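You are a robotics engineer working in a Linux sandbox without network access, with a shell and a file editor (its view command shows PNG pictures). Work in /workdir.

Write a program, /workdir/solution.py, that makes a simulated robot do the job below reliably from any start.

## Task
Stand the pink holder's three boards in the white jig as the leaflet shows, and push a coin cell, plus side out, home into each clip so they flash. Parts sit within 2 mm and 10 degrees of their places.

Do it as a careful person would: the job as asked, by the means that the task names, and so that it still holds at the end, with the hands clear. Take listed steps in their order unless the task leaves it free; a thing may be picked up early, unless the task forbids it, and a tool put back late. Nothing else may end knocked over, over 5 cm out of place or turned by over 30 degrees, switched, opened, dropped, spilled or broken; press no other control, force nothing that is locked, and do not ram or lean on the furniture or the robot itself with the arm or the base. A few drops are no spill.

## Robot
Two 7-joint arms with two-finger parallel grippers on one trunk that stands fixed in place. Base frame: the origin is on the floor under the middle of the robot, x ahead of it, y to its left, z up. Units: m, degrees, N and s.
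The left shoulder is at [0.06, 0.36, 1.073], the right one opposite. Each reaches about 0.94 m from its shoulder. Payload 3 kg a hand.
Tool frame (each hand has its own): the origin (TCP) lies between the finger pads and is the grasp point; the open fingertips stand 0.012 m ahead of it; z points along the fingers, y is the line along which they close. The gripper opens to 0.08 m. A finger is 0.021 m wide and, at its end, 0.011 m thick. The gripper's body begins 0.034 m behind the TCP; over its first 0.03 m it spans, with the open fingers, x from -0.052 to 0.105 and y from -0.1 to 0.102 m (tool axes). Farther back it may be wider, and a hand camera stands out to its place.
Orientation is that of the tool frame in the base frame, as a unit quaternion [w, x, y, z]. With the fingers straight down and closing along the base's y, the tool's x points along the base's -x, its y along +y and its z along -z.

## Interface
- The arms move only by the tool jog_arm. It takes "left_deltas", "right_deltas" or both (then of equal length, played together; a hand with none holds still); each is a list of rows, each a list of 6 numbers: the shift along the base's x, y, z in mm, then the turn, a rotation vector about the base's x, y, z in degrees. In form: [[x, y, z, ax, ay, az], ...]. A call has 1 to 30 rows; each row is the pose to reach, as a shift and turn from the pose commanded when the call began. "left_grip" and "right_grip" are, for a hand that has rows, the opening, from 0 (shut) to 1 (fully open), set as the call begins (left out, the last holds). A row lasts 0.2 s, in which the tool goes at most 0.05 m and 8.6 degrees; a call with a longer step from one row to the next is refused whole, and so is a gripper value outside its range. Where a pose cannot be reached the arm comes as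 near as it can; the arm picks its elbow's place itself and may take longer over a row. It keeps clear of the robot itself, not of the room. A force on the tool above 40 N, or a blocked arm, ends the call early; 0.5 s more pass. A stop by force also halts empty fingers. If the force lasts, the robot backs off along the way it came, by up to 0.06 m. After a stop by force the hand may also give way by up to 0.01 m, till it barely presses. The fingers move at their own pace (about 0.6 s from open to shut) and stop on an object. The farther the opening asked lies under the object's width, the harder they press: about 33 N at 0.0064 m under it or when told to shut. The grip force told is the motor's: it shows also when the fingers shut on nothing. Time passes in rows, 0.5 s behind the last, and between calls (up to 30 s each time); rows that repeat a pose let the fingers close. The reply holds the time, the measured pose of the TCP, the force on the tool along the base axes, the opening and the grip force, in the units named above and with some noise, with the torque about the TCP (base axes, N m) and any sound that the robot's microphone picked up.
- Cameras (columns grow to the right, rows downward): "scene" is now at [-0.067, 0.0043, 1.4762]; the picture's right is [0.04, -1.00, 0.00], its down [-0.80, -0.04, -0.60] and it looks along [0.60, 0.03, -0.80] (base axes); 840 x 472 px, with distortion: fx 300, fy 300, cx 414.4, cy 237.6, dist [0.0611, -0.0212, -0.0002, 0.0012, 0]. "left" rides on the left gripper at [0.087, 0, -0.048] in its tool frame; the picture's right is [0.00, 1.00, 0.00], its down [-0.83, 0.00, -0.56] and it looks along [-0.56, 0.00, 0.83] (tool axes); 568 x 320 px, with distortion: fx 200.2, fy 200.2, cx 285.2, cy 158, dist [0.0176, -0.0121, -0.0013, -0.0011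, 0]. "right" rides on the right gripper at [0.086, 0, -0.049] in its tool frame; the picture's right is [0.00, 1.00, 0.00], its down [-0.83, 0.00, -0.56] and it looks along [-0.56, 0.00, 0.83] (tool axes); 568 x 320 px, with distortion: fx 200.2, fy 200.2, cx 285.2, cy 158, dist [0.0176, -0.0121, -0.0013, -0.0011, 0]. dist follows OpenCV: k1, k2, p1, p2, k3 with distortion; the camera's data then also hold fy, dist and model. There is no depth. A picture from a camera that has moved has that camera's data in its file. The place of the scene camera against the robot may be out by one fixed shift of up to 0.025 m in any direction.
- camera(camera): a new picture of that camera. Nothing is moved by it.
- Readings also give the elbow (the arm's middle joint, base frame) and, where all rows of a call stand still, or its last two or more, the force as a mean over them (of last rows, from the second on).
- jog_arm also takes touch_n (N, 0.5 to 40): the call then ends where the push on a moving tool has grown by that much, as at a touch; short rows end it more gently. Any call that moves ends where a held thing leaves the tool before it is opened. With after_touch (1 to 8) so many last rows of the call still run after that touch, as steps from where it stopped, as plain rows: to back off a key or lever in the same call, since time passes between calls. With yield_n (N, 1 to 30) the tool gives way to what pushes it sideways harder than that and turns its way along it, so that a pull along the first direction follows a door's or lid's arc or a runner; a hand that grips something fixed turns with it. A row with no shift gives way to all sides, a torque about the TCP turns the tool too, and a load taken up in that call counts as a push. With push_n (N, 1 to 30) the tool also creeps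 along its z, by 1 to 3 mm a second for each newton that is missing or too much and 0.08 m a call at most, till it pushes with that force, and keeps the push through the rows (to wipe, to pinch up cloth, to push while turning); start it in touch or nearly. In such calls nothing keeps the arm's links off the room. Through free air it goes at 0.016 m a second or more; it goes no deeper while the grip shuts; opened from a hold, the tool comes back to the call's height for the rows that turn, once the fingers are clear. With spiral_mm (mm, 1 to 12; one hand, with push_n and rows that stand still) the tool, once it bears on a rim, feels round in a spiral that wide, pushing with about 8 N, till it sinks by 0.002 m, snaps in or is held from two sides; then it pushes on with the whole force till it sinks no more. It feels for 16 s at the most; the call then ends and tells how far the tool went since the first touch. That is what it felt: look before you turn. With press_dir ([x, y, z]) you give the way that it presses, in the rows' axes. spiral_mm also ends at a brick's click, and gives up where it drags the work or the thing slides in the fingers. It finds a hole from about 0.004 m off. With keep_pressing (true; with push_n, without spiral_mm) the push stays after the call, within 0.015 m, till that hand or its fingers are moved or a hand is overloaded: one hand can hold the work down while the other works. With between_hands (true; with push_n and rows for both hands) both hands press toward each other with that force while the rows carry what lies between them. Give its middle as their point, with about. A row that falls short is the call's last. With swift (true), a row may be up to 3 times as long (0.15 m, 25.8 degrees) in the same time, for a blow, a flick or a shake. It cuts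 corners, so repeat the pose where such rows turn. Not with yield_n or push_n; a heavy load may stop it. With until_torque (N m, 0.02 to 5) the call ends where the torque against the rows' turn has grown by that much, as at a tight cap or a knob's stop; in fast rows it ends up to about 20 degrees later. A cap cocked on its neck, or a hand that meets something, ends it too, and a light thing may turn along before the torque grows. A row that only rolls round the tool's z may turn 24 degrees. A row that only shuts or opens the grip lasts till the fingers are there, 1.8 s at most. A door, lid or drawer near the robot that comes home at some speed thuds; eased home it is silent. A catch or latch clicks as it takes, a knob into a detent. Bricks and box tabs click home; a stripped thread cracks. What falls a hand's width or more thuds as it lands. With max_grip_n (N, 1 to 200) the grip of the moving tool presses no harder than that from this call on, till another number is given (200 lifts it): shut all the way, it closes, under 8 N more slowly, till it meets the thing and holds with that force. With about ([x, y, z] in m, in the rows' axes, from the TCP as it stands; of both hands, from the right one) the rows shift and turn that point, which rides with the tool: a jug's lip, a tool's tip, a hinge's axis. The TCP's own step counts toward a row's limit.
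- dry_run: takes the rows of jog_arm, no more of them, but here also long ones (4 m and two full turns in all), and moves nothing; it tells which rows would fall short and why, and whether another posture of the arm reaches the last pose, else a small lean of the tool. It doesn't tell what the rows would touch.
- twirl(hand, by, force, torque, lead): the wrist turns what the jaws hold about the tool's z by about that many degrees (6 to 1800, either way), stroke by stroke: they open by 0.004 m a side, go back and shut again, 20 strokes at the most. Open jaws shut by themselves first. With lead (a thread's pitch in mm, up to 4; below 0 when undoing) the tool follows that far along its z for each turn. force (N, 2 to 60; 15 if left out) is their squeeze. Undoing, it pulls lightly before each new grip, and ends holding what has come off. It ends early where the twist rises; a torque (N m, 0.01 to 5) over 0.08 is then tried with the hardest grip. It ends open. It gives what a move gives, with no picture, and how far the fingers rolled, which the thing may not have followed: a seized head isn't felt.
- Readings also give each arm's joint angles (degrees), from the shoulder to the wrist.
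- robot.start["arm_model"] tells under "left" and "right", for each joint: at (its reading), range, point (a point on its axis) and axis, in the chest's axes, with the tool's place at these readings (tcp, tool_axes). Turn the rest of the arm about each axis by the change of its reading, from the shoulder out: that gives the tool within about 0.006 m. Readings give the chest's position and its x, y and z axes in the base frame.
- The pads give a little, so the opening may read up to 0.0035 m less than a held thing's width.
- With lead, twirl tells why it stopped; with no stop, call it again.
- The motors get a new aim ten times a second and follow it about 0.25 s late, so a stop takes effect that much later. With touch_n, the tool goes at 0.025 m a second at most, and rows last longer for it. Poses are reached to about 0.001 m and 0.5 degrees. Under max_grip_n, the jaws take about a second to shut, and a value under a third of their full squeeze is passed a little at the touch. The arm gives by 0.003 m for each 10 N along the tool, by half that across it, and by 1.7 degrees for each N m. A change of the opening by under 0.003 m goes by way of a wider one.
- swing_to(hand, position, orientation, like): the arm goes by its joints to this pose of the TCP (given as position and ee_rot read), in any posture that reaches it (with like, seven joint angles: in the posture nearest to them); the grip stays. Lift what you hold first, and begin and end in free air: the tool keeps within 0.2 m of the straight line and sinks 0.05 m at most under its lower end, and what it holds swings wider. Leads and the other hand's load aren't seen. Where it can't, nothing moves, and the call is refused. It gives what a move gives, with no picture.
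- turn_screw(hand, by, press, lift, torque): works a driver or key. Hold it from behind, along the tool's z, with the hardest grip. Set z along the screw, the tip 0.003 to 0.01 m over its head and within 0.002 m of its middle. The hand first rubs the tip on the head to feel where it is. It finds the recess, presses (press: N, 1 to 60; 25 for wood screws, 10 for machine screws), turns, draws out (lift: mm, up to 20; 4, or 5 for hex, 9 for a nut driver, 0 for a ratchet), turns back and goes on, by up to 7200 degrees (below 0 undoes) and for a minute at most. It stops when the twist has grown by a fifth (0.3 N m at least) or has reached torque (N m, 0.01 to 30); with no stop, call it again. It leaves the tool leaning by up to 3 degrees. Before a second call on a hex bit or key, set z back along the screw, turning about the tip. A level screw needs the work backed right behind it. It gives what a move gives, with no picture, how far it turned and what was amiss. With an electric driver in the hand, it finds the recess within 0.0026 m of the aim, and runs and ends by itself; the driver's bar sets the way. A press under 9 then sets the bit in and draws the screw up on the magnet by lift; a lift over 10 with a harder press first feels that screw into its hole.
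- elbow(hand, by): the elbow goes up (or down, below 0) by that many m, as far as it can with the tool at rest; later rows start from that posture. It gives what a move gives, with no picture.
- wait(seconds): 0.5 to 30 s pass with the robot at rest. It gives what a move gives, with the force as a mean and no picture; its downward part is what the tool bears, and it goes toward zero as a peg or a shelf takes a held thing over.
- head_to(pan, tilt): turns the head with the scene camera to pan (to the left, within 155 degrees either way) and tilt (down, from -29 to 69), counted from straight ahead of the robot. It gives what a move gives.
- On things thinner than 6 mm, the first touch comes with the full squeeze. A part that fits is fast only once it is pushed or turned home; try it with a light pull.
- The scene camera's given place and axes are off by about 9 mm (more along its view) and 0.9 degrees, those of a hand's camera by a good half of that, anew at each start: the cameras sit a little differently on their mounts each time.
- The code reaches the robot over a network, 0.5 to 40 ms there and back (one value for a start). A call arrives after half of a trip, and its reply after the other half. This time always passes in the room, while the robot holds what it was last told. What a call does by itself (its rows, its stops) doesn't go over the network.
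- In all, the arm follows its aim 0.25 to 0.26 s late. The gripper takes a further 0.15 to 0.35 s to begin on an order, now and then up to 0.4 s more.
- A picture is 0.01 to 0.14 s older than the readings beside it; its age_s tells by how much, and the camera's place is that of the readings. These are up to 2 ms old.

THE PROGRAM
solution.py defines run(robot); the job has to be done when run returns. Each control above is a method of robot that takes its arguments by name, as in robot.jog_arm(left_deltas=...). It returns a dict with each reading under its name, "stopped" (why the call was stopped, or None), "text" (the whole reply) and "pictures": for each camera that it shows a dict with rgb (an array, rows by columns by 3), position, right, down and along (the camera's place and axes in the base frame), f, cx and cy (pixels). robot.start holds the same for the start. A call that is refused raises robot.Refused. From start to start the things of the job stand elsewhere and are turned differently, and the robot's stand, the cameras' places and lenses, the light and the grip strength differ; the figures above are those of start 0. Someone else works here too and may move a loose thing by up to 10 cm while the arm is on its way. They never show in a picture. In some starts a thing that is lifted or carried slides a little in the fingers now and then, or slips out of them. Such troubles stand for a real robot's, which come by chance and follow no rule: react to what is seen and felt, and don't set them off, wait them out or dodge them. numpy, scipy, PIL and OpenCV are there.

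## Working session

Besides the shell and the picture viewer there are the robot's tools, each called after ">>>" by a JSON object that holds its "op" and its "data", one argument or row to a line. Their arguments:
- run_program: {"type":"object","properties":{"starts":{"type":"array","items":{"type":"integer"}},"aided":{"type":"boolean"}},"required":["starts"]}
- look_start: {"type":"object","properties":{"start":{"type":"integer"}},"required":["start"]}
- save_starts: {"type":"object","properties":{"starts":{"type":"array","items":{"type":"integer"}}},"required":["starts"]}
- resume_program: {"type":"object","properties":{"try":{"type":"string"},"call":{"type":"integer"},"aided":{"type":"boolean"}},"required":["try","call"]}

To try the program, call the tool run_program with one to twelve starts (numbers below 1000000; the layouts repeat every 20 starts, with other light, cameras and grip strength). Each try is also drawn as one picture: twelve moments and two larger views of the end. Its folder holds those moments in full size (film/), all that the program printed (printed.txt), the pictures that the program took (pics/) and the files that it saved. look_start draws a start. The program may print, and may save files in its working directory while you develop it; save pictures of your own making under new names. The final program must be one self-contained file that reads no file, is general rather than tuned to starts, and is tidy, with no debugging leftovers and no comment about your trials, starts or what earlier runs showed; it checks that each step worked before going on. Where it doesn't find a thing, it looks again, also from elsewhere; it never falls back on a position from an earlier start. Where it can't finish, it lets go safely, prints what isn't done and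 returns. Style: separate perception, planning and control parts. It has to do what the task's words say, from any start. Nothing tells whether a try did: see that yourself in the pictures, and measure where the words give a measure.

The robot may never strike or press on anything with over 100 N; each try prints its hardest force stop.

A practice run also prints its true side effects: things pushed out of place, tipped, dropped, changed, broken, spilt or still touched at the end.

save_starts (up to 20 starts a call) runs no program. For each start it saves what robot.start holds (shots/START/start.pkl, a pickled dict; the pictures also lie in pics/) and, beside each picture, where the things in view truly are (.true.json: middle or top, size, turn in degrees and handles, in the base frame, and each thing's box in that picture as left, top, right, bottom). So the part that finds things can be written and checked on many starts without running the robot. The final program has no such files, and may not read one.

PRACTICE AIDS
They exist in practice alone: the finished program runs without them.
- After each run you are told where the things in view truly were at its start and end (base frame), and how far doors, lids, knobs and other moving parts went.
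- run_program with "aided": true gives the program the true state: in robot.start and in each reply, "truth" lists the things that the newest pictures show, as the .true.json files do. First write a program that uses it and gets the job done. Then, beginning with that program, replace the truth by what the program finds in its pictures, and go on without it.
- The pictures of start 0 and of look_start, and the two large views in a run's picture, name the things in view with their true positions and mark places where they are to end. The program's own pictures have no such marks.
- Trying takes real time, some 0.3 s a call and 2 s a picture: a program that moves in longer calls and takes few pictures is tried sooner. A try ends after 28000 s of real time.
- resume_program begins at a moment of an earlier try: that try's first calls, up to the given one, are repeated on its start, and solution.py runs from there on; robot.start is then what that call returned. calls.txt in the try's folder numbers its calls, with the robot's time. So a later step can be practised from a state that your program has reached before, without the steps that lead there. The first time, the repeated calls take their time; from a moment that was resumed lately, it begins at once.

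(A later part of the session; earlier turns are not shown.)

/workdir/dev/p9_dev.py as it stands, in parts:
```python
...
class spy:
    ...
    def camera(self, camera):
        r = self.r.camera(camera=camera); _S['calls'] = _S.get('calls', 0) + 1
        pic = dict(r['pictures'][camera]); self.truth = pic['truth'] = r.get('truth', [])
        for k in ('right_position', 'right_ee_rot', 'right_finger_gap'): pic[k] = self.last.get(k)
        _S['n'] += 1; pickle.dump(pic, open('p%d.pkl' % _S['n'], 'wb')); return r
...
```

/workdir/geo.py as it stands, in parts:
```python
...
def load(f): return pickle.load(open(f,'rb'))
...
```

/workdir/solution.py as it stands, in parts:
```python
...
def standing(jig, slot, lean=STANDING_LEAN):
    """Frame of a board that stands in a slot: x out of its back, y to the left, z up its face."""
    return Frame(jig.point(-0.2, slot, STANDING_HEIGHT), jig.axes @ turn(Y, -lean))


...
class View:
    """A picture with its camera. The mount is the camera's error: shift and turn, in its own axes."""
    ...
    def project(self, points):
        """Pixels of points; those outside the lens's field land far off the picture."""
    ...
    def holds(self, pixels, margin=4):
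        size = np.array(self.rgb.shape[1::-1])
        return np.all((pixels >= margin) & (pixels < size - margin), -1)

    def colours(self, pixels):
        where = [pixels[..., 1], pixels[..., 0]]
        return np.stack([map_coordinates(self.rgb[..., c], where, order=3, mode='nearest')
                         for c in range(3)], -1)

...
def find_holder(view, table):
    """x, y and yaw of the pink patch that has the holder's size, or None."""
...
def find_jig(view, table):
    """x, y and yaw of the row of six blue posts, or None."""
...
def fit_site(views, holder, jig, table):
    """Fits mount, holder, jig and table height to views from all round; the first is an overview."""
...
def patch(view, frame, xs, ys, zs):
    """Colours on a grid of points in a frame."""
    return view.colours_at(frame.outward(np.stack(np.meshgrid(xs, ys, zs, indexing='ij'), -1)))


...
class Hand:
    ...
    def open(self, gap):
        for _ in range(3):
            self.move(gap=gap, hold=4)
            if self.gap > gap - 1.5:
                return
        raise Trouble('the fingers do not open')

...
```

>>> {"op": "run_program", "data": {
  "starts": [31415,27182,161803,577216,14144,173207,223608,66929,840510,99131,450013,7778]
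}}

```text
start 31415: the program ran to its end; ended at 501 s after 266 calls; force stops 0; side effects: none; picture: runs/071_start31415/film.png
truly, at the start (base frame, m): flasher board middle [0.31, -0.02, 0.768], turned 0.0 degrees; fresh coin cell middle [0.31, 0.13, 0.768], turned -90.0 degrees; flasher board middle [0.31, -0.059, 0.768], turned -180.0 degrees; fresh coin cell middle [0.31, 0.085, 0.768], turned -90.0 degrees; flasher board middle [0.31, -0.1, 0.768], turned 0.0 degrees; fresh coin cell middle [0.31, 0.04, 0.768], turned -90.0 degrees; leaflet middle [0.571, 0.015, 0.883], turned -90.0 degrees; strip of 14 circuit boards middle [0.722, 0.264, 0.753], turned -93.0 degrees; strip of 13 circuit boards middle [0.737, 0.304, 0.765], turned -94.0 degrees; strip of 13 circuit boards middle [0.735, 0.293, 0.759], turned 88.0 degrees; strip of 13 circuit boards middle [0.716, 0.333, 0.777], turned 74.0 degrees; parts tray middle [0.76, -0.06, 0.767], turned 87.0 degrees; strip of 14 circuit boards middle [0.743, 0.3, 0.753], turned -92.0 degrees; strip of 14 circuit boards middle [0.729, 0.341, 0.766], turned -91.0 degrees; strip of 11 circuit boards middle [0.695, 0.368, 0.774], turned 87.0 degrees; strip of 14 circuit boards middle [0.74, 0.335, 0.759], turned 91.0 degrees
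truly, at the end (base frame, m): flasher board middle [0.403, 0.071, 0.776], turned -90.0 degrees; fresh coin cell middle [0.402, 0.072, 0.776], turned -88.0 degrees; flasher board middle [0.403, 0.015, 0.776], turned -90.0 degrees; fresh coin cell middle [0.402, 0.016, 0.776], turned -88.0 degrees; flasher board middle [0.403, -0.041, 0.776], turned -90.0 degrees; fresh coin cell middle [0.402, -0.04, 0.776], turned -90.0 degrees; leaflet middle [0.571, 0.015, 0.883], turned -90.0 degrees; plug charger middle [0.515, 0.585, 0.762], turned 105.0 degrees; strip of 9 circuit boards middle [0.664, 0.555, 0.757], turned 107.0 degrees; strip of 9 circuit boards middle [0.68, 0.485, 0.753], turned 100.0 degrees; strip of 11 circuit boards middle [0.699, 0.483, 0.766], turned 120.0 degrees; strip of 8 circuit boards middle [0.695, 0.518, 0.757], turned -77.0 degrees; strip of 10 circuit boards middle [0.699, 0.492, 0.759], turned -78.0 degrees; strip of 12 circuit boards middle [0.69, 0.539, 0.753], turned -77.0 degrees; strip of 11 circuit boards middle [0.695, 0.368, 0.774], turned 87.0 degrees; strip of 14 circuit boards middle [0.723, 0.399, 0.767], turned -82.0 degrees
Done: three boards stand in the jig and flash.

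start 27182: the program ran to its end; ended at 522 s after 272 calls; force stops 0; side effects: none; picture: runs/071_start27182/film.png
truly, at the start (base frame, m): flasher board middle [0.31, 0.03, 0.768], turned 0.0 degrees; fresh coin cell middle [0.31, 0.18, 0.768], turned -90.0 degrees; fresh coin cell middle [0.31, 0.135, 0.768], turned -90.0 degrees; flasher board middle [0.31, -0.05, 0.768], turned 0.0 degrees; fresh coin cell middle [0.31, 0.09, 0.768], turned -90.0 degrees; leaflet middle [0.556, 0.061, 0.883], turned -91.0 degrees; strip of 13 circuit boards middle [0.716, 0.383, 0.777], turned 74.0 degrees; strip of 14 circuit boards middle [0.722, 0.314, 0.753], turned -93.0 degrees; strip of 11 circuit boards middle [0.695, 0.418, 0.774], turned 87.0 degrees; parts tray middle [0.76, -0.01, 0.767], turned 87.0 degrees; strip of 13 circuit boards middle [0.737, 0.354, 0.765], turned -94.0 degrees; strip of 13 circuit boards middle [0.735, 0.343, 0.759], turned 88.0 degrees; strip of 14 circuit boards middle [0.729, 0.391, 0.766], turned -91.0 degrees; strip of 14 circuit boards middle [0.742, 0.35, 0.753], turned -92.0 degrees; strip of 14 circuit boards middle [0.721, 0.419, 0.762], turned 94.0 degrees; strip of 14 circuit boards middle [0.74, 0.385, 0.759], turned 91.0 degrees
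truly, at the end (base frame, m): flasher board middle [0.403, 0.122, 0.776], turned -90.0 degrees; fresh coin cell middle [0.402, 0.122, 0.776], turned -87.0 degrees; flasher board middle [0.403, 0.065, 0.776], turned -90.0 degrees; fresh coin cell middle [0.402, 0.066, 0.776], turned -88.0 degrees; flasher board middle [0.403, 0.009, 0.776], turned -90.0 degrees; fresh coin cell middle [0.402, 0.01, 0.777], turned -88.0 degrees; leaflet middle [0.545, 0.111, 0.883], turned -91.0 degrees; plug charger middle [0.515, 0.635, 0.762], turned 105.0 degrees; strip of 9 circuit boards middle [0.664, 0.605, 0.757], turned 107.0 degrees; strip of 9 circuit boards middle [0.68, 0.537, 0.753], turned 99.0 degrees; strip of 11 circuit boards middle [0.699, 0.535, 0.765], turned 119.0 degrees; strip of 8 circuit boards middle [0.695, 0.569, 0.757], turned -79.0 degrees; strip of 10 circuit boards middle [0.699, 0.543, 0.759], turned -79.0 degrees; strip of 12 circuit boards middle [0.69, 0.589, 0.753], turned -77.0 degrees; strip of 11 circuit boards middle [0.695, 0.421, 0.772], turned 87.0 degrees; strip of 14 circuit boards middle [0.723, 0.452, 0.766], turned -83.0 degrees
Done: three boards stand in the jig and flash.

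start 161803: the program ran to its end; ended at 459 s after 243 calls; force stops 0; side effects: none; picture: runs/071_start161803/film.png
truly, at the start (base frame, m): flasher board middle [0.31, 0.03, 0.768], turned 0.0 degrees; fresh coin cell middle [0.31, 0.18, 0.768], turned -90.0 degrees; flasher board middle [0.31, -0.009, 0.768], turned -180.0 degrees; fresh coin cell middle [0.31, 0.135, 0.768], turned -90.0 degrees; flasher board middle [0.31, -0.05, 0.768], turned 0.0 degrees; fresh coin cell middle [0.31, 0.09, 0.768], turned -90.0 degrees; leaflet middle [0.556, 0.061, 0.883], turned -91.0 degrees; strip of 14 circuit boards middle [0.722, 0.314, 0.753], turned -93.0 degrees; strip of 13 circuit boards middle [0.716, 0.383, 0.777], turned 74.0 degrees; strip of 13 circuit boards middle [0.737, 0.354, 0.765], turned -94.0 degrees; strip of 13 circuit boards middle [0.735, 0.343, 0.759], turned 88.0 degrees; strip of 11 circuit boards middle [0.695, 0.418, 0.774], turned 87.0 degrees; strip of 14 circuit boards middle [0.742, 0.35, 0.753], turned -92.0 degrees; strip of 14 circuit boards middle [0.729, 0.391, 0.766], turned -91.0 degrees; strip of 14 circuit boards middle [0.74, 0.385, 0.759], turned 91.0 degrees; strip of 14 circuit boards middle [0.721, 0.419, 0.762], turned 94.0 degrees
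truly, at the end (base frame, m): flasher board middle [0.403, 0.121, 0.776], turned -90.0 degrees; fresh coin cell middle [0.402, 0.122, 0.776], turned -88.0 degrees; flasher board middle [0.403, 0.065, 0.776], turned -90.0 degrees; fresh coin cell middle [0.402, 0.066, 0.776], turned -90.0 degrees; flasher board middle [0.403, 0.009, 0.776], turned -90.0 degrees; fresh coin cell middle [0.402, 0.01, 0.776], turned -90.0 degrees; leaflet middle [0.556, 0.061, 0.883], turned -91.0 degrees; plug charger middle [0.515, 0.635, 0.762], turned 105.0 degrees; strip of 9 circuit boards middle [0.664, 0.605, 0.757], turned 107.0 degrees; strip of 9 circuit boards middle [0.68, 0.535, 0.753], turned 100.0 degrees; strip of 12 circuit boards middle [0.69, 0.589, 0.753], turned -77.0 degrees; strip of 8 circuit boards middle [0.695, 0.568, 0.757], turned -77.0 degrees; strip of 11 circuit boards middle [0.699, 0.533, 0.766], turned 120.0 degrees; strip of 10 circuit boards middle [0.699, 0.542, 0.759], turned -78.0 degrees; strip of 11 circuit boards middle [0.695, 0.418, 0.774], turned 87.0 degrees
Done: three boards stand in the jig and flash.

start 577216: the program ran to its end; ended at 446 s after 249 calls; force stops 0; side effects: none; picture: runs/071_start577216/film.png
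truly, at the start (base frame, m): flasher board middle [0.31, 0.03, 0.768], turned 0.0 degrees; fresh coin cell middle [0.31, 0.18, 0.768], turned -90.0 degrees; flasher board middle [0.31, -0.01, 0.768], turned -180.0 degrees; fresh coin cell middle [0.31, 0.135, 0.768], turned -90.0 degrees; flasher board middle [0.31, -0.05, 0.768], turned 0.0 degrees; fresh coin cell middle [0.31, 0.09, 0.768], turned -90.0 degrees; strip of 13 circuit boards middle [0.716, 0.383, 0.777], turned 74.0 degrees; strip of 11 circuit boards middle [0.695, 0.418, 0.774], turned 87.0 degrees; strip of 13 circuit boards middle [0.737, 0.354, 0.765], turned -94.0 degrees; strip of 14 circuit boards middle [0.729, 0.39, 0.766], turned -91.0 degrees; strip of 14 circuit boards middle [0.722, 0.314, 0.753], turned -93.0 degrees; strip of 13 circuit boards middle [0.735, 0.343, 0.759], turned 88.0 degrees; strip of 14 circuit boards middle [0.721, 0.419, 0.762], turned 94.0 degrees; strip of 14 circuit boards middle [0.74, 0.385, 0.759], turned 91.0 degrees; strip of 14 circuit boards middle [0.743, 0.35, 0.753], turned -92.0 degrees; strip of 14 circuit boards middle [0.723, 0.449, 0.767], turned -82.0 degrees
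truly, at the end (base frame, m): flasher board middle [0.403, 0.121, 0.776], turned -90.0 degrees; fresh coin cell middle [0.402, 0.121, 0.776], turned -89.0 degrees; flasher board middle [0.403, 0.065, 0.776], turned -90.0 degrees; fresh coin cell middle [0.402, 0.065, 0.776], turned -89.0 degrees; flasher board middle [0.403, 0.009, 0.776], turned -90.0 degrees; fresh coin cell middle [0.402, 0.01, 0.776], turned -89.0 degrees; leaflet middle [0.571, 0.065, 0.883], turned -90.0 degrees; plug charger middle [0.515, 0.635, 0.762], turned 105.0 degrees; strip of 9 circuit boards middle [0.664, 0.604, 0.757], turned 107.0 degrees; strip of 9 circuit boards middle [0.68, 0.534, 0.753], turned 100.0 degrees; strip of 12 circuit boards middle [0.69, 0.589, 0.753], turned -77.0 degrees; strip of 8 circuit boards middle [0.695, 0.568, 0.757], turned -77.0 degrees; strip of 11 circuit boards middle [0.699, 0.533, 0.766], turned 120.0 degrees; strip of 10 circuit boards middle [0.699, 0.541, 0.759], turned -78.0 degrees; strip of 11 circuit boards middle [0.695, 0.418, 0.774], turned 87.0 degrees
Done: three boards stand in the jig and flash.

start 14144: the program ran to its end; ended at 464 s after 231 calls; force stops 0; side effects: none; picture: runs/071_start14144/film.png
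truly, at the start (base frame, m): flasher board middle [0.36, 0.03, 0.768], turned 0.0 degrees; fresh coin cell middle [0.36, 0.18, 0.768], turned -90.0 degrees; flasher board middle [0.36, -0.009, 0.768], turned -180.0 degrees; fresh coin cell middle [0.36, 0.135, 0.768], turned -90.0 degrees; flasher board middle [0.36, -0.05, 0.768], turned 0.0 degrees; fresh coin cell middle [0.36, 0.09, 0.768], turned -90.0 degrees; leaflet middle [0.594, 0.063, 0.883], turned -89.0 degrees; strip of 14 circuit boards middle [0.772, 0.314, 0.753], turned -93.0 degrees; strip of 13 circuit boards middle [0.766, 0.383, 0.777], turned 74.0 degrees; strip of 11 circuit boards middle [0.745, 0.418, 0.774], turned 87.0 degrees; strip of 13 circuit boards middle [0.787, 0.354, 0.765], turned -94.0 degrees; strip of 13 circuit boards middle [0.785, 0.343, 0.759], turned 88.0 degrees; strip of 14 circuit boards middle [0.779, 0.391, 0.766], turned -91.0 degrees; strip of 14 circuit boards middle [0.792, 0.35, 0.753], turned -92.0 degrees; strip of 14 circuit boards middle [0.771, 0.419, 0.762], turned 94.0 degrees; strip of 14 circuit boards middle [0.79, 0.385, 0.759], turned 91.0 degrees
truly, at the end (base frame, m): flasher board middle [0.453, 0.121, 0.776], turned -90.0 degrees; fresh coin cell middle [0.452, 0.122, 0.776], turned -88.0 degrees; flasher board middle [0.453, 0.065, 0.776], turned -90.0 degrees; fresh coin cell middle [0.452, 0.066, 0.776], turned -90.0 degrees; flasher board middle [0.453, 0.009, 0.776], turned -90.0 degrees; fresh coin cell middle [0.452, 0.01, 0.776], turned -89.0 degrees; leaflet middle [0.595, 0.063, 0.883], turned -89.0 degrees; plug charger middle [0.565, 0.635, 0.762], turned 105.0 degrees; strip of 9 circuit boards middle [0.714, 0.605, 0.757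], turned 107.0 degrees
Done: three boards stand in the jig and flash.

start 173207: the program ran to its end; ended at 483 s after 254 calls; force stops 0; side effects: none; picture: runs/071_start173207/film.png
truly, at the start (base frame, m): flasher board middle [0.31, 0.08, 0.768], turned 0.0 degrees; fresh coin cell middle [0.31, 0.23, 0.768], turned -90.0 degrees; flasher board middle [0.31, 0.04, 0.768], turned -180.0 degrees; fresh coin cell middle [0.31, 0.185, 0.768], turned -90.0 degrees; flasher board middle [0.31, 0.0, 0.768], turned 0.0 degrees; fresh coin cell middle [0.31, 0.14, 0.768], turned -90.0 degrees; strip of 13 circuit boards middle [0.716, 0.433, 0.777], turned 74.0 degrees; leaflet middle [0.571, 0.115, 0.883], turned -90.0 degrees; strip of 11 circuit boards middle [0.695, 0.468, 0.774], turned 87.0 degrees; strip of 14 circuit boards middle [0.722, 0.364, 0.753], turned -93.0 degrees; strip of 13 circuit boards middle [0.737, 0.404, 0.765], turned -94.0 degrees; strip of 14 circuit boards middle [0.729, 0.44, 0.766], turned -91.0 degrees; strip of 13 circuit boards middle [0.735, 0.393, 0.759], turned 88.0 degrees; strip of 14 circuit boards middle [0.743, 0.4, 0.753], turned -92.0 degrees; strip of 14 circuit boards middle [0.721, 0.469, 0.762], turned 94.0 degrees; strip of 14 circuit boards middle [0.74, 0.435, 0.759], turned 91.0 degrees
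truly, at the end (base frame, m): flasher board middle [0.403, 0.171, 0.776], turned -90.0 degrees; fresh coin cell middle [0.402, 0.171, 0.776], turned -89.0 degrees; flasher board middle [0.403, 0.115, 0.776], turned -90.0 degrees; fresh coin cell middle [0.402, 0.116, 0.776], turned -90.0 degrees; flasher board middle [0.403, 0.059, 0.776], turned -90.0 degrees; fresh coin cell middle [0.402, 0.06, 0.776], turned -88.0 degrees; leaflet middle [0.571, 0.115, 0.883], turned -90.0 degrees; plug charger middle [0.515, 0.685, 0.762], turned 105.0 degrees; strip of 9 circuit boards middle [0.664, 0.654, 0.757], turned 107.0 degrees; strip of 9 circuit boards middle [0.68, 0.584, 0.753], turned 100.0 degrees; strip of 12 circuit boards middle [0.69, 0.639, 0.753], turned -77.0 degrees; strip of 8 circuit boards middle [0.695, 0.618, 0.757], turned -77.0 degrees; strip of 11 circuit boards middle [0.699, 0.583, 0.766], turned 120.0 degrees; strip of 10 circuit boards middle [0.699, 0.591, 0.759], turned -78.0 degrees; strip of 11 circuit boards middle [0.695, 0.468, 0.774], turned 87.0 degrees
Done: three boards stand in the jig and flash.

start 223608: the program ran to its end; ended at 492 s after 266 calls; force stops 0; side effects: none; picture: runs/071_start223608/film.png
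truly, at the start (base frame, m): flasher board middle [0.36, 0.13, 0.768], turned 0.0 degrees; fresh coin cell middle [0.36, 0.28, 0.768], turned -90.0 degrees; flasher board middle [0.36, 0.09, 0.768], turned -180.0 degrees; fresh coin cell middle [0.36, 0.235, 0.768], turned -90.0 degrees; flasher board middle [0.36, 0.05, 0.768], turned 0.0 degrees; fresh coin cell middle [0.36, 0.19, 0.768], turned -90.0 degrees; leaflet middle [0.621, 0.165, 0.883], turned -90.0 degrees
truly, at the end (base frame, m): flasher board middle [0.453, 0.221, 0.776], turned -90.0 degrees; fresh coin cell middle [0.452, 0.221, 0.776], turned -89.0 degrees; flasher board middle [0.453, 0.165, 0.776], turned -90.0 degrees; fresh coin cell middle [0.452, 0.166, 0.776], turned -89.0 degrees; flasher board middle [0.453, 0.109, 0.776], turned -90.0 degrees; fresh coin cell middle [0.453, 0.11, 0.776], turned -88.0 degrees; leaflet middle [0.621, 0.165, 0.883], turned -90.0 degrees; plug charger middle [0.565, 0.735, 0.762], turned 105.0 degrees; strip of 9 circuit boards middle [0.714, 0.704, 0.757], turned 107.0 degrees
Done: three boards stand in the jig and flash.

start 66929: the program ran to its end; ended at 467 s after 252 calls; force stops 0; side effects: none; picture: runs/071_start66929/film.png
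truly, at the start (base frame, m): flasher board middle [0.31, -0.02, 0.768], turned 0.0 degrees; fresh coin cell middle [0.31, 0.13, 0.768], turned -90.0 degrees; flasher board middle [0.31, -0.059, 0.768], turned -180.0 degrees; fresh coin cell middle [0.31, 0.085, 0.768], turned -90.0 degrees; flasher board middle [0.31, -0.1, 0.768], turned 0.0 degrees; fresh coin cell middle [0.31, 0.04, 0.768], turned -90.0 degrees; leaflet middle [0.571, 0.015, 0.883], turned -90.0 degrees; strip of 13 circuit boards middle [0.716, 0.333, 0.777], turned 74.0 degrees; strip of 14 circuit boards middle [0.722, 0.264, 0.753], turned -93.0 degrees; strip of 13 circuit boards middle [0.737, 0.304, 0.765], turned -94.0 degrees; strip of 11 circuit boards middle [0.695, 0.368, 0.774], turned 87.0 degrees; strip of 13 circuit boards middle [0.735, 0.293, 0.759], turned 88.0 degrees; strip of 14 circuit boards middle [0.729, 0.341, 0.766], turned -91.0 degrees; strip of 14 circuit boards middle [0.743, 0.3, 0.753], turned -92.0 degrees; strip of 14 circuit boards middle [0.74, 0.335, 0.759], turned 91.0 degrees; strip of 14 circuit boards middle [0.721, 0.369, 0.762], turned 94.0 degrees
truly, at the end (base frame, m): flasher board middle [0.403, 0.071, 0.776], turned -90.0 degrees; fresh coin cell middle [0.402, 0.072, 0.776], turned -88.0 degrees; flasher board middle [0.403, 0.015, 0.776], turned -90.0 degrees; fresh coin cell middle [0.402, 0.016, 0.776], turned -90.0 degrees; flasher board middle [0.403, -0.04, 0.776], turned -90.0 degrees; fresh coin cell middle [0.402, -0.04, 0.777], turned -91.0 degrees; leaflet middle [0.571, 0.015, 0.883], turned -90.0 degrees; plug charger middle [0.515, 0.585, 0.762], turned 105.0 degrees; strip of 9 circuit boards middle [0.664, 0.555, 0.757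], turned 107.0 degrees; strip of 9 circuit boards middle [0.68, 0.485, 0.753], turned 100.0 degrees; strip of 12 circuit boards middle [0.69, 0.539, 0.753], turned -77.0 degrees; strip of 8 circuit boards middle [0.695, 0.518, 0.757], turned -77.0 degrees; strip of 11 circuit boards middle [0.699, 0.483, 0.766], turned 120.0 degrees; strip of 10 circuit boards middle [0.699, 0.492, 0.759], turned -78.0 degrees; strip of 11 circuit boards middle [0.695, 0.368, 0.774], turned 87.0 degrees
Done: three boards stand in the jig and flash.

start 840510: the program ran to its end; ended at 506 s after 263 calls; force stops 0; side effects: none; picture: runs/071_start840510/film.png
truly, at the start (base frame, m): flasher board middle [0.31, 0.03, 0.768], turned 0.0 degrees; fresh coin cell middle [0.31, 0.18, 0.768], turned -90.0 degrees; fresh coin cell middle [0.31, 0.135, 0.768], turned -90.0 degrees; flasher board middle [0.31, -0.05, 0.768], turned 0.0 degrees; fresh coin cell middle [0.31, 0.09, 0.768], turned -90.0 degrees; leaflet middle [0.571, 0.065, 0.883], turned -90.0 degrees; strip of 14 circuit boards middle [0.722, 0.314, 0.753], turned -93.0 degrees; strip of 13 circuit boards middle [0.716, 0.383, 0.777], turned 74.0 degrees; strip of 13 circuit boards middle [0.737, 0.354, 0.765], turned -94.0 degrees; strip of 13 circuit boards middle [0.735, 0.343, 0.759], turned 88.0 degrees; strip of 11 circuit boards middle [0.695, 0.418, 0.774], turned 87.0 degrees; strip of 14 circuit boards middle [0.729, 0.39, 0.766], turned -91.0 degrees; strip of 14 circuit boards middle [0.743, 0.35, 0.753], turned -92.0 degrees; strip of 14 circuit boards middle [0.74, 0.385, 0.759], turned 91.0 degrees; parts tray middle [0.76, -0.01, 0.767], turned 87.0 degrees; strip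 of 14 circuit boards middle [0.721, 0.419, 0.762], turned 94.0 degrees
truly, at the end (base frame, m): flasher board middle [0.403, 0.121, 0.776], turned -90.0 degrees; fresh coin cell middle [0.402, 0.121, 0.776], turned -88.0 degrees; flasher board middle [0.403, 0.065, 0.776], turned -90.0 degrees; fresh coin cell middle [0.402, 0.066, 0.776], turned -88.0 degrees; flasher board middle [0.403, 0.009, 0.776], turned -90.0 degrees; fresh coin cell middle [0.402, 0.01, 0.776], turned -89.0 degrees; leaflet middle [0.571, 0.065, 0.883], turned -90.0 degrees; plug charger middle [0.515, 0.635, 0.762], turned 105.0 degrees; strip of 9 circuit boards middle [0.664, 0.604, 0.757], turned 107.0 degrees; strip of 9 circuit boards middle [0.68, 0.534, 0.753], turned 100.0 degrees; strip of 11 circuit boards middle [0.699, 0.533, 0.766], turned 120.0 degrees; strip of 8 circuit boards middle [0.695, 0.568, 0.757], turned -77.0 degrees; strip of 12 circuit boards middle [0.69, 0.589, 0.753], turned -77.0 degrees; strip of 10 circuit boards middle [0.699, 0.541, 0.759], turned -78.0 degrees; strip of 11 circuit boards middle [0.695, 0.418, 0.774], turned 87.0 degrees; strip of 14 circuit boards middle [0.723, 0.449, 0.767], turned -82.0 degrees
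Done: three boards stand in the jig and flash.

start 99131: the program ran to its end; ended at 521 s after 270 calls; force stops 0; side effects: none; picture: runs/071_start99131/film.png
truly, at the start (base frame, m): flasher board middle [0.31, 0.08, 0.768], turned 0.0 degrees; fresh coin cell middle [0.31, 0.23, 0.768], turned -90.0 degrees; flasher board middle [0.31, 0.041, 0.768], turned -180.0 degrees; fresh coin cell middle [0.31, 0.185, 0.768], turned -90.0 degrees; flasher board middle [0.31, 0.0, 0.768], turned 0.0 degrees; fresh coin cell middle [0.31, 0.14, 0.768], turned -90.0 degrees; leaflet middle [0.571, 0.115, 0.883], turned -90.0 degrees; strip of 11 circuit boards middle [0.694, 0.468, 0.774], turned 87.0 degrees; strip of 13 circuit boards middle [0.716, 0.433, 0.777], turned 74.0 degrees; strip of 14 circuit boards middle [0.729, 0.441, 0.766], turned -91.0 degrees; strip of 13 circuit boards middle [0.737, 0.404, 0.765], turned -94.0 degrees; strip of 14 circuit boards middle [0.721, 0.469, 0.762], turned 94.0 degrees; strip of 14 circuit boards middle [0.723, 0.499, 0.767], turned -82.0 degrees; strip of 14 circuit boards middle [0.722, 0.364, 0.753], turned -93.0 degrees; strip of 13 circuit boards middle [0.735, 0.393, 0.759], turned 88.0 degrees; strip of 14 circuit boards middle [0.74, 0.435, 0.759], turned 91.0 degrees
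truly, at the end (base frame, m): flasher board middle [0.403, 0.171, 0.776], turned -90.0 degrees; fresh coin cell middle [0.402, 0.172, 0.777], turned -89.0 degrees; flasher board middle [0.403, 0.115, 0.776], turned -90.0 degrees; fresh coin cell middle [0.402, 0.116, 0.776], turned -90.0 degrees; flasher board middle [0.403, 0.059, 0.776], turned -90.0 degrees; fresh coin cell middle [0.402, 0.059, 0.776], turned -88.0 degrees; leaflet middle [0.571, 0.115, 0.883], turned -90.0 degrees; plug charger middle [0.515, 0.685, 0.762], turned 105.0 degrees; strip of 9 circuit boards middle [0.664, 0.655, 0.757], turned 107.0 degrees; strip of 9 circuit boards middle [0.68, 0.585, 0.753], turned 100.0 degrees; strip of 11 circuit boards middle [0.699, 0.583, 0.766], turned 120.0 degrees; strip of 8 circuit boards middle [0.695, 0.618, 0.757], turned -77.0 degrees; strip of 12 circuit boards middle [0.69, 0.639, 0.753], turned -77.0 degrees; strip of 10 circuit boards middle [0.699, 0.592, 0.759], turned -78.0 degrees; strip of 11 circuit boards middle [0.694, 0.468, 0.774], turned 87.0 degrees; strip of 14 circuit boards middle [0.723, 0.499, 0.767], turned -82.0 degrees
Done: three boards stand in the jig and flash.

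start 450013: the program ran to its end; ended at 548 s after 270 calls; force stops 0; side effects: none; picture: runs/071_start450013/film.png
truly, at the start (base frame, m): flasher board middle [0.31, -0.02, 0.768], turned 0.0 degrees; fresh coin cell middle [0.31, 0.13, 0.768], turned -90.0 degrees; fresh coin cell middle [0.31, 0.085, 0.768], turned -90.0 degrees; flasher board middle [0.31, -0.1, 0.768], turned 0.0 degrees; fresh coin cell middle [0.31, 0.04, 0.768], turned -90.0 degrees; leaflet middle [0.571, 0.015, 0.883], turned -90.0 degrees; strip of 14 circuit boards middle [0.722, 0.264, 0.753], turned -93.0 degrees; strip of 13 circuit boards middle [0.716, 0.333, 0.777], turned 74.0 degrees; strip of 13 circuit boards middle [0.735, 0.293, 0.759], turned 88.0 degrees; strip of 13 circuit boards middle [0.737, 0.304, 0.765], turned -94.0 degrees; strip of 11 circuit boards middle [0.695, 0.368, 0.774], turned 87.0 degrees; strip of 14 circuit boards middle [0.743, 0.3, 0.753], turned -92.0 degrees; strip of 14 circuit boards middle [0.729, 0.341, 0.766], turned -91.0 degrees; strip of 14 circuit boards middle [0.74, 0.335, 0.759], turned 91.0 degrees; strip of 14 circuit boards middle [0.721, 0.369, 0.762], turned 94.0 degrees; strip of 15 circuit boards middle [0.742, 0.342, 0.753], turned -89.0 degrees
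truly, at the end (base frame, m): flasher board middle [0.403, 0.071, 0.776], turned -90.0 degrees; fresh coin cell middle [0.402, 0.072, 0.777], turned -89.0 degrees; flasher board middle [0.403, 0.015, 0.776], turned -90.0 degrees; fresh coin cell middle [0.402, 0.015, 0.776], turned -88.0 degrees; flasher board middle [0.403, -0.041, 0.776], turned -90.0 degrees; fresh coin cell middle [0.402, -0.04, 0.776], turned -90.0 degrees; leaflet middle [0.571, 0.015, 0.883], turned -90.0 degrees; plug charger middle [0.515, 0.585, 0.762], turned 105.0 degrees; strip of 9 circuit boards middle [0.664, 0.555, 0.757], turned 107.0 degrees; strip of 9 circuit boards middle [0.68, 0.485, 0.753], turned 100.0 degrees; strip of 11 circuit boards middle [0.699, 0.483, 0.766], turned 120.0 degrees; strip of 8 circuit boards middle [0.695, 0.518, 0.757], turned -77.0 degrees; strip of 12 circuit boards middle [0.69, 0.539, 0.753], turned -77.0 degrees; strip of 10 circuit boards middle [0.699, 0.492, 0.759], turned -78.0 degrees; strip of 11 circuit boards middle [0.695, 0.368, 0.774], turned 87.0 degrees; strip of 14 circuit boards middle [0.723, 0.399, 0.767], turned -82.0 degrees
Done: three boards stand in the jig and flash.

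start 7778: the program ran to its end; ended at 510 s after 265 calls; force stops 0; side effects: none; picture: runs/071_start7778/film.png
truly, at the start (base frame, m): flasher board middle [0.31, 0.03, 0.768], turned 0.0 degrees; fresh coin cell middle [0.31, 0.18, 0.768], turned -90.0 degrees; flasher board middle [0.31, -0.01, 0.768], turned -180.0 degrees; fresh coin cell middle [0.31, 0.135, 0.768], turned -90.0 degrees; flasher board middle [0.31, -0.05, 0.768], turned 0.0 degrees; fresh coin cell middle [0.31, 0.09, 0.768], turned -90.0 degrees; leaflet middle [0.571, 0.065, 0.883], turned -90.0 degrees; strip of 13 circuit boards middle [0.716, 0.383, 0.777], turned 74.0 degrees; strip of 14 circuit boards middle [0.722, 0.314, 0.753], turned -93.0 degrees; strip of 11 circuit boards middle [0.695, 0.418, 0.774], turned 87.0 degrees; strip of 13 circuit boards middle [0.737, 0.354, 0.765], turned -94.0 degrees; strip of 13 circuit boards middle [0.735, 0.343, 0.759], turned 88.0 degrees; strip of 14 circuit boards middle [0.729, 0.39, 0.766], turned -91.0 degrees; strip of 14 circuit boards middle [0.743, 0.35, 0.753], turned -92.0 degrees; strip of 14 circuit boards middle [0.74, 0.385, 0.759], turned 91.0 degrees; strip of 14 circuit boards middle [0.721, 0.419, 0.762], turned 94.0 degrees
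truly, at the end (base frame, m): flasher board middle [0.403, 0.121, 0.776], turned -90.0 degrees; fresh coin cell middle [0.402, 0.121, 0.777], turned -90.0 degrees; flasher board middle [0.403, 0.064, 0.776], turned -90.0 degrees; fresh coin cell middle [0.402, 0.065, 0.776], turned -88.0 degrees; flasher board middle [0.403, 0.009, 0.776], turned -90.0 degrees; fresh coin cell middle [0.402, 0.01, 0.776], turned -90.0 degrees; leaflet middle [0.571, 0.065, 0.883], turned -90.0 degrees; plug charger middle [0.515, 0.635, 0.762], turned 105.0 degrees; strip of 9 circuit boards middle [0.664, 0.604, 0.757], turned 107.0 degrees; strip of 9 circuit boards middle [0.68, 0.534, 0.753], turned 100.0 degrees; strip of 11 circuit boards middle [0.699, 0.533, 0.766], turned 120.0 degrees; strip of 8 circuit boards middle [0.695, 0.568, 0.757], turned -77.0 degrees; strip of 10 circuit boards middle [0.699, 0.541, 0.759], turned -78.0 degrees; strip of 12 circuit boards middle [0.69, 0.589, 0.753], turned -77.0 degrees; strip of 11 circuit boards middle [0.695, 0.418, 0.774], turned 87.0 degrees; strip of 14 circuit boards middle [0.723, 0.449, 0.767], turned -82.0 degrees
Done: three boards stand in the jig and flash.
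```

```bash
cd /workdir; python - <<'EOF'
import glob, json, os, importlib.machinery
import numpy as np
from PIL import Image, ImageDraw
S = importlib.machinery.SourceFileLoader('S', 'dev/final_v1.txt').load_module()
def pic(path):
    d = json.load(open(path[:-4] + '.json')); d['rgb'] = np.array(Image.open(path).convert('RGB')); return d
# where the leaflet's foot shows in the first high view, the overview and the last view, rectified onto the table
run = 'runs/071_start27182'
fs = sorted(glob.glob(run + '/pics/*_right.png'))
tiles = []
xs, ys = np.meshgrid(np.arange(620, 270, -1.0), np.arange(320, -130, -1.0), indexing='ij')
for f in [run + '/pics/000_scene.png', fs[1], fs[2]]:
    v = S.View(pic(f)); P = np.stack([xs, ys, np.full_like(xs, 750)], -1); px = v.project(P)
    im = np.clip(v.colours(px), 0, 255) * v.holds(px, 0)[..., None]
    im = Image.fromarray(im.astype(np.uint8)); ImageDraw.Draw(im).text((3, 3), os.path.basename(f) + ' cam z %.0f' % v.camera.origin[2], fill=(255, 255, 0)); tiles.append(np.array(im))
Image.fromarray(np.hstack(tiles)).save('dev/leaflet_27182.png')
# end states: rectified faces of the three boards from the last seat-check pictures
rows = []
for run in sorted(glob.glob('runs/071_*')):
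    fs = sorted(f for f in glob.glob(run + '/pics/*_right.png') if not os.path.basename(f).startswith('000'))
    views = [S.View(pic(f)) for f in fs[1:10]]
    s = S.fit_site(views, S.find_holder(views[0], 750), S.find_jig(views[0], 750), 750)
    t = []
    for f, slot in zip(fs[-3:], S.SLOTS):
        v = S.View(pic(f), s.mount)
        im = S.patch(v, S.standing(s.jig, slot), -3.8, np.arange(24, -24, -0.33), np.arange(18, -14, -0.33))[0].transpose(1, 0, 2)
        t.append(np.clip(im * 1.3, 0, 255).astype(np.uint8))
    im = Image.fromarray(np.hstack(t)); ImageDraw.Draw(im).text((3, 3), run.split('start')[1], fill=(255, 0, 0)); rows.append(np.array(im))
Image.fromarray(np.vstack([np.hstack(rows[i:i + 3]) for i in range(0, 12, 3)])).save('dev/ends_071.png')
EOF
md5sum solution.py
```

```text
2f8eafdbd2bf8404d69809527087062a  solution.py
```

View /workdir/dev/leaflet_27182.png

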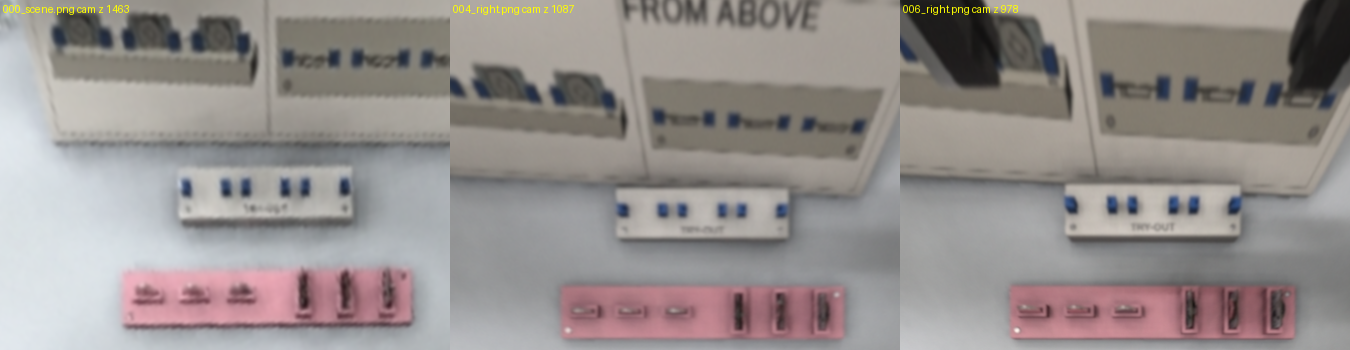

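View /workdir/dev/ends_071.png

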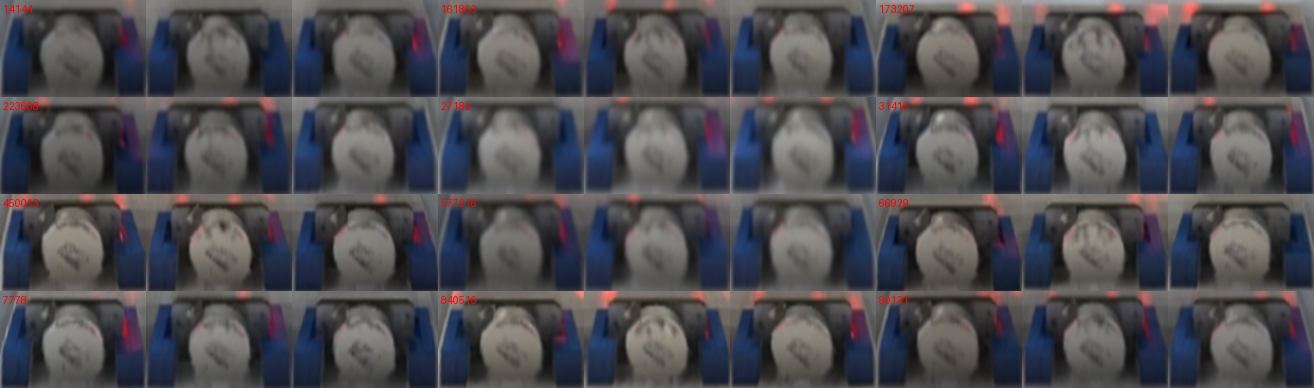

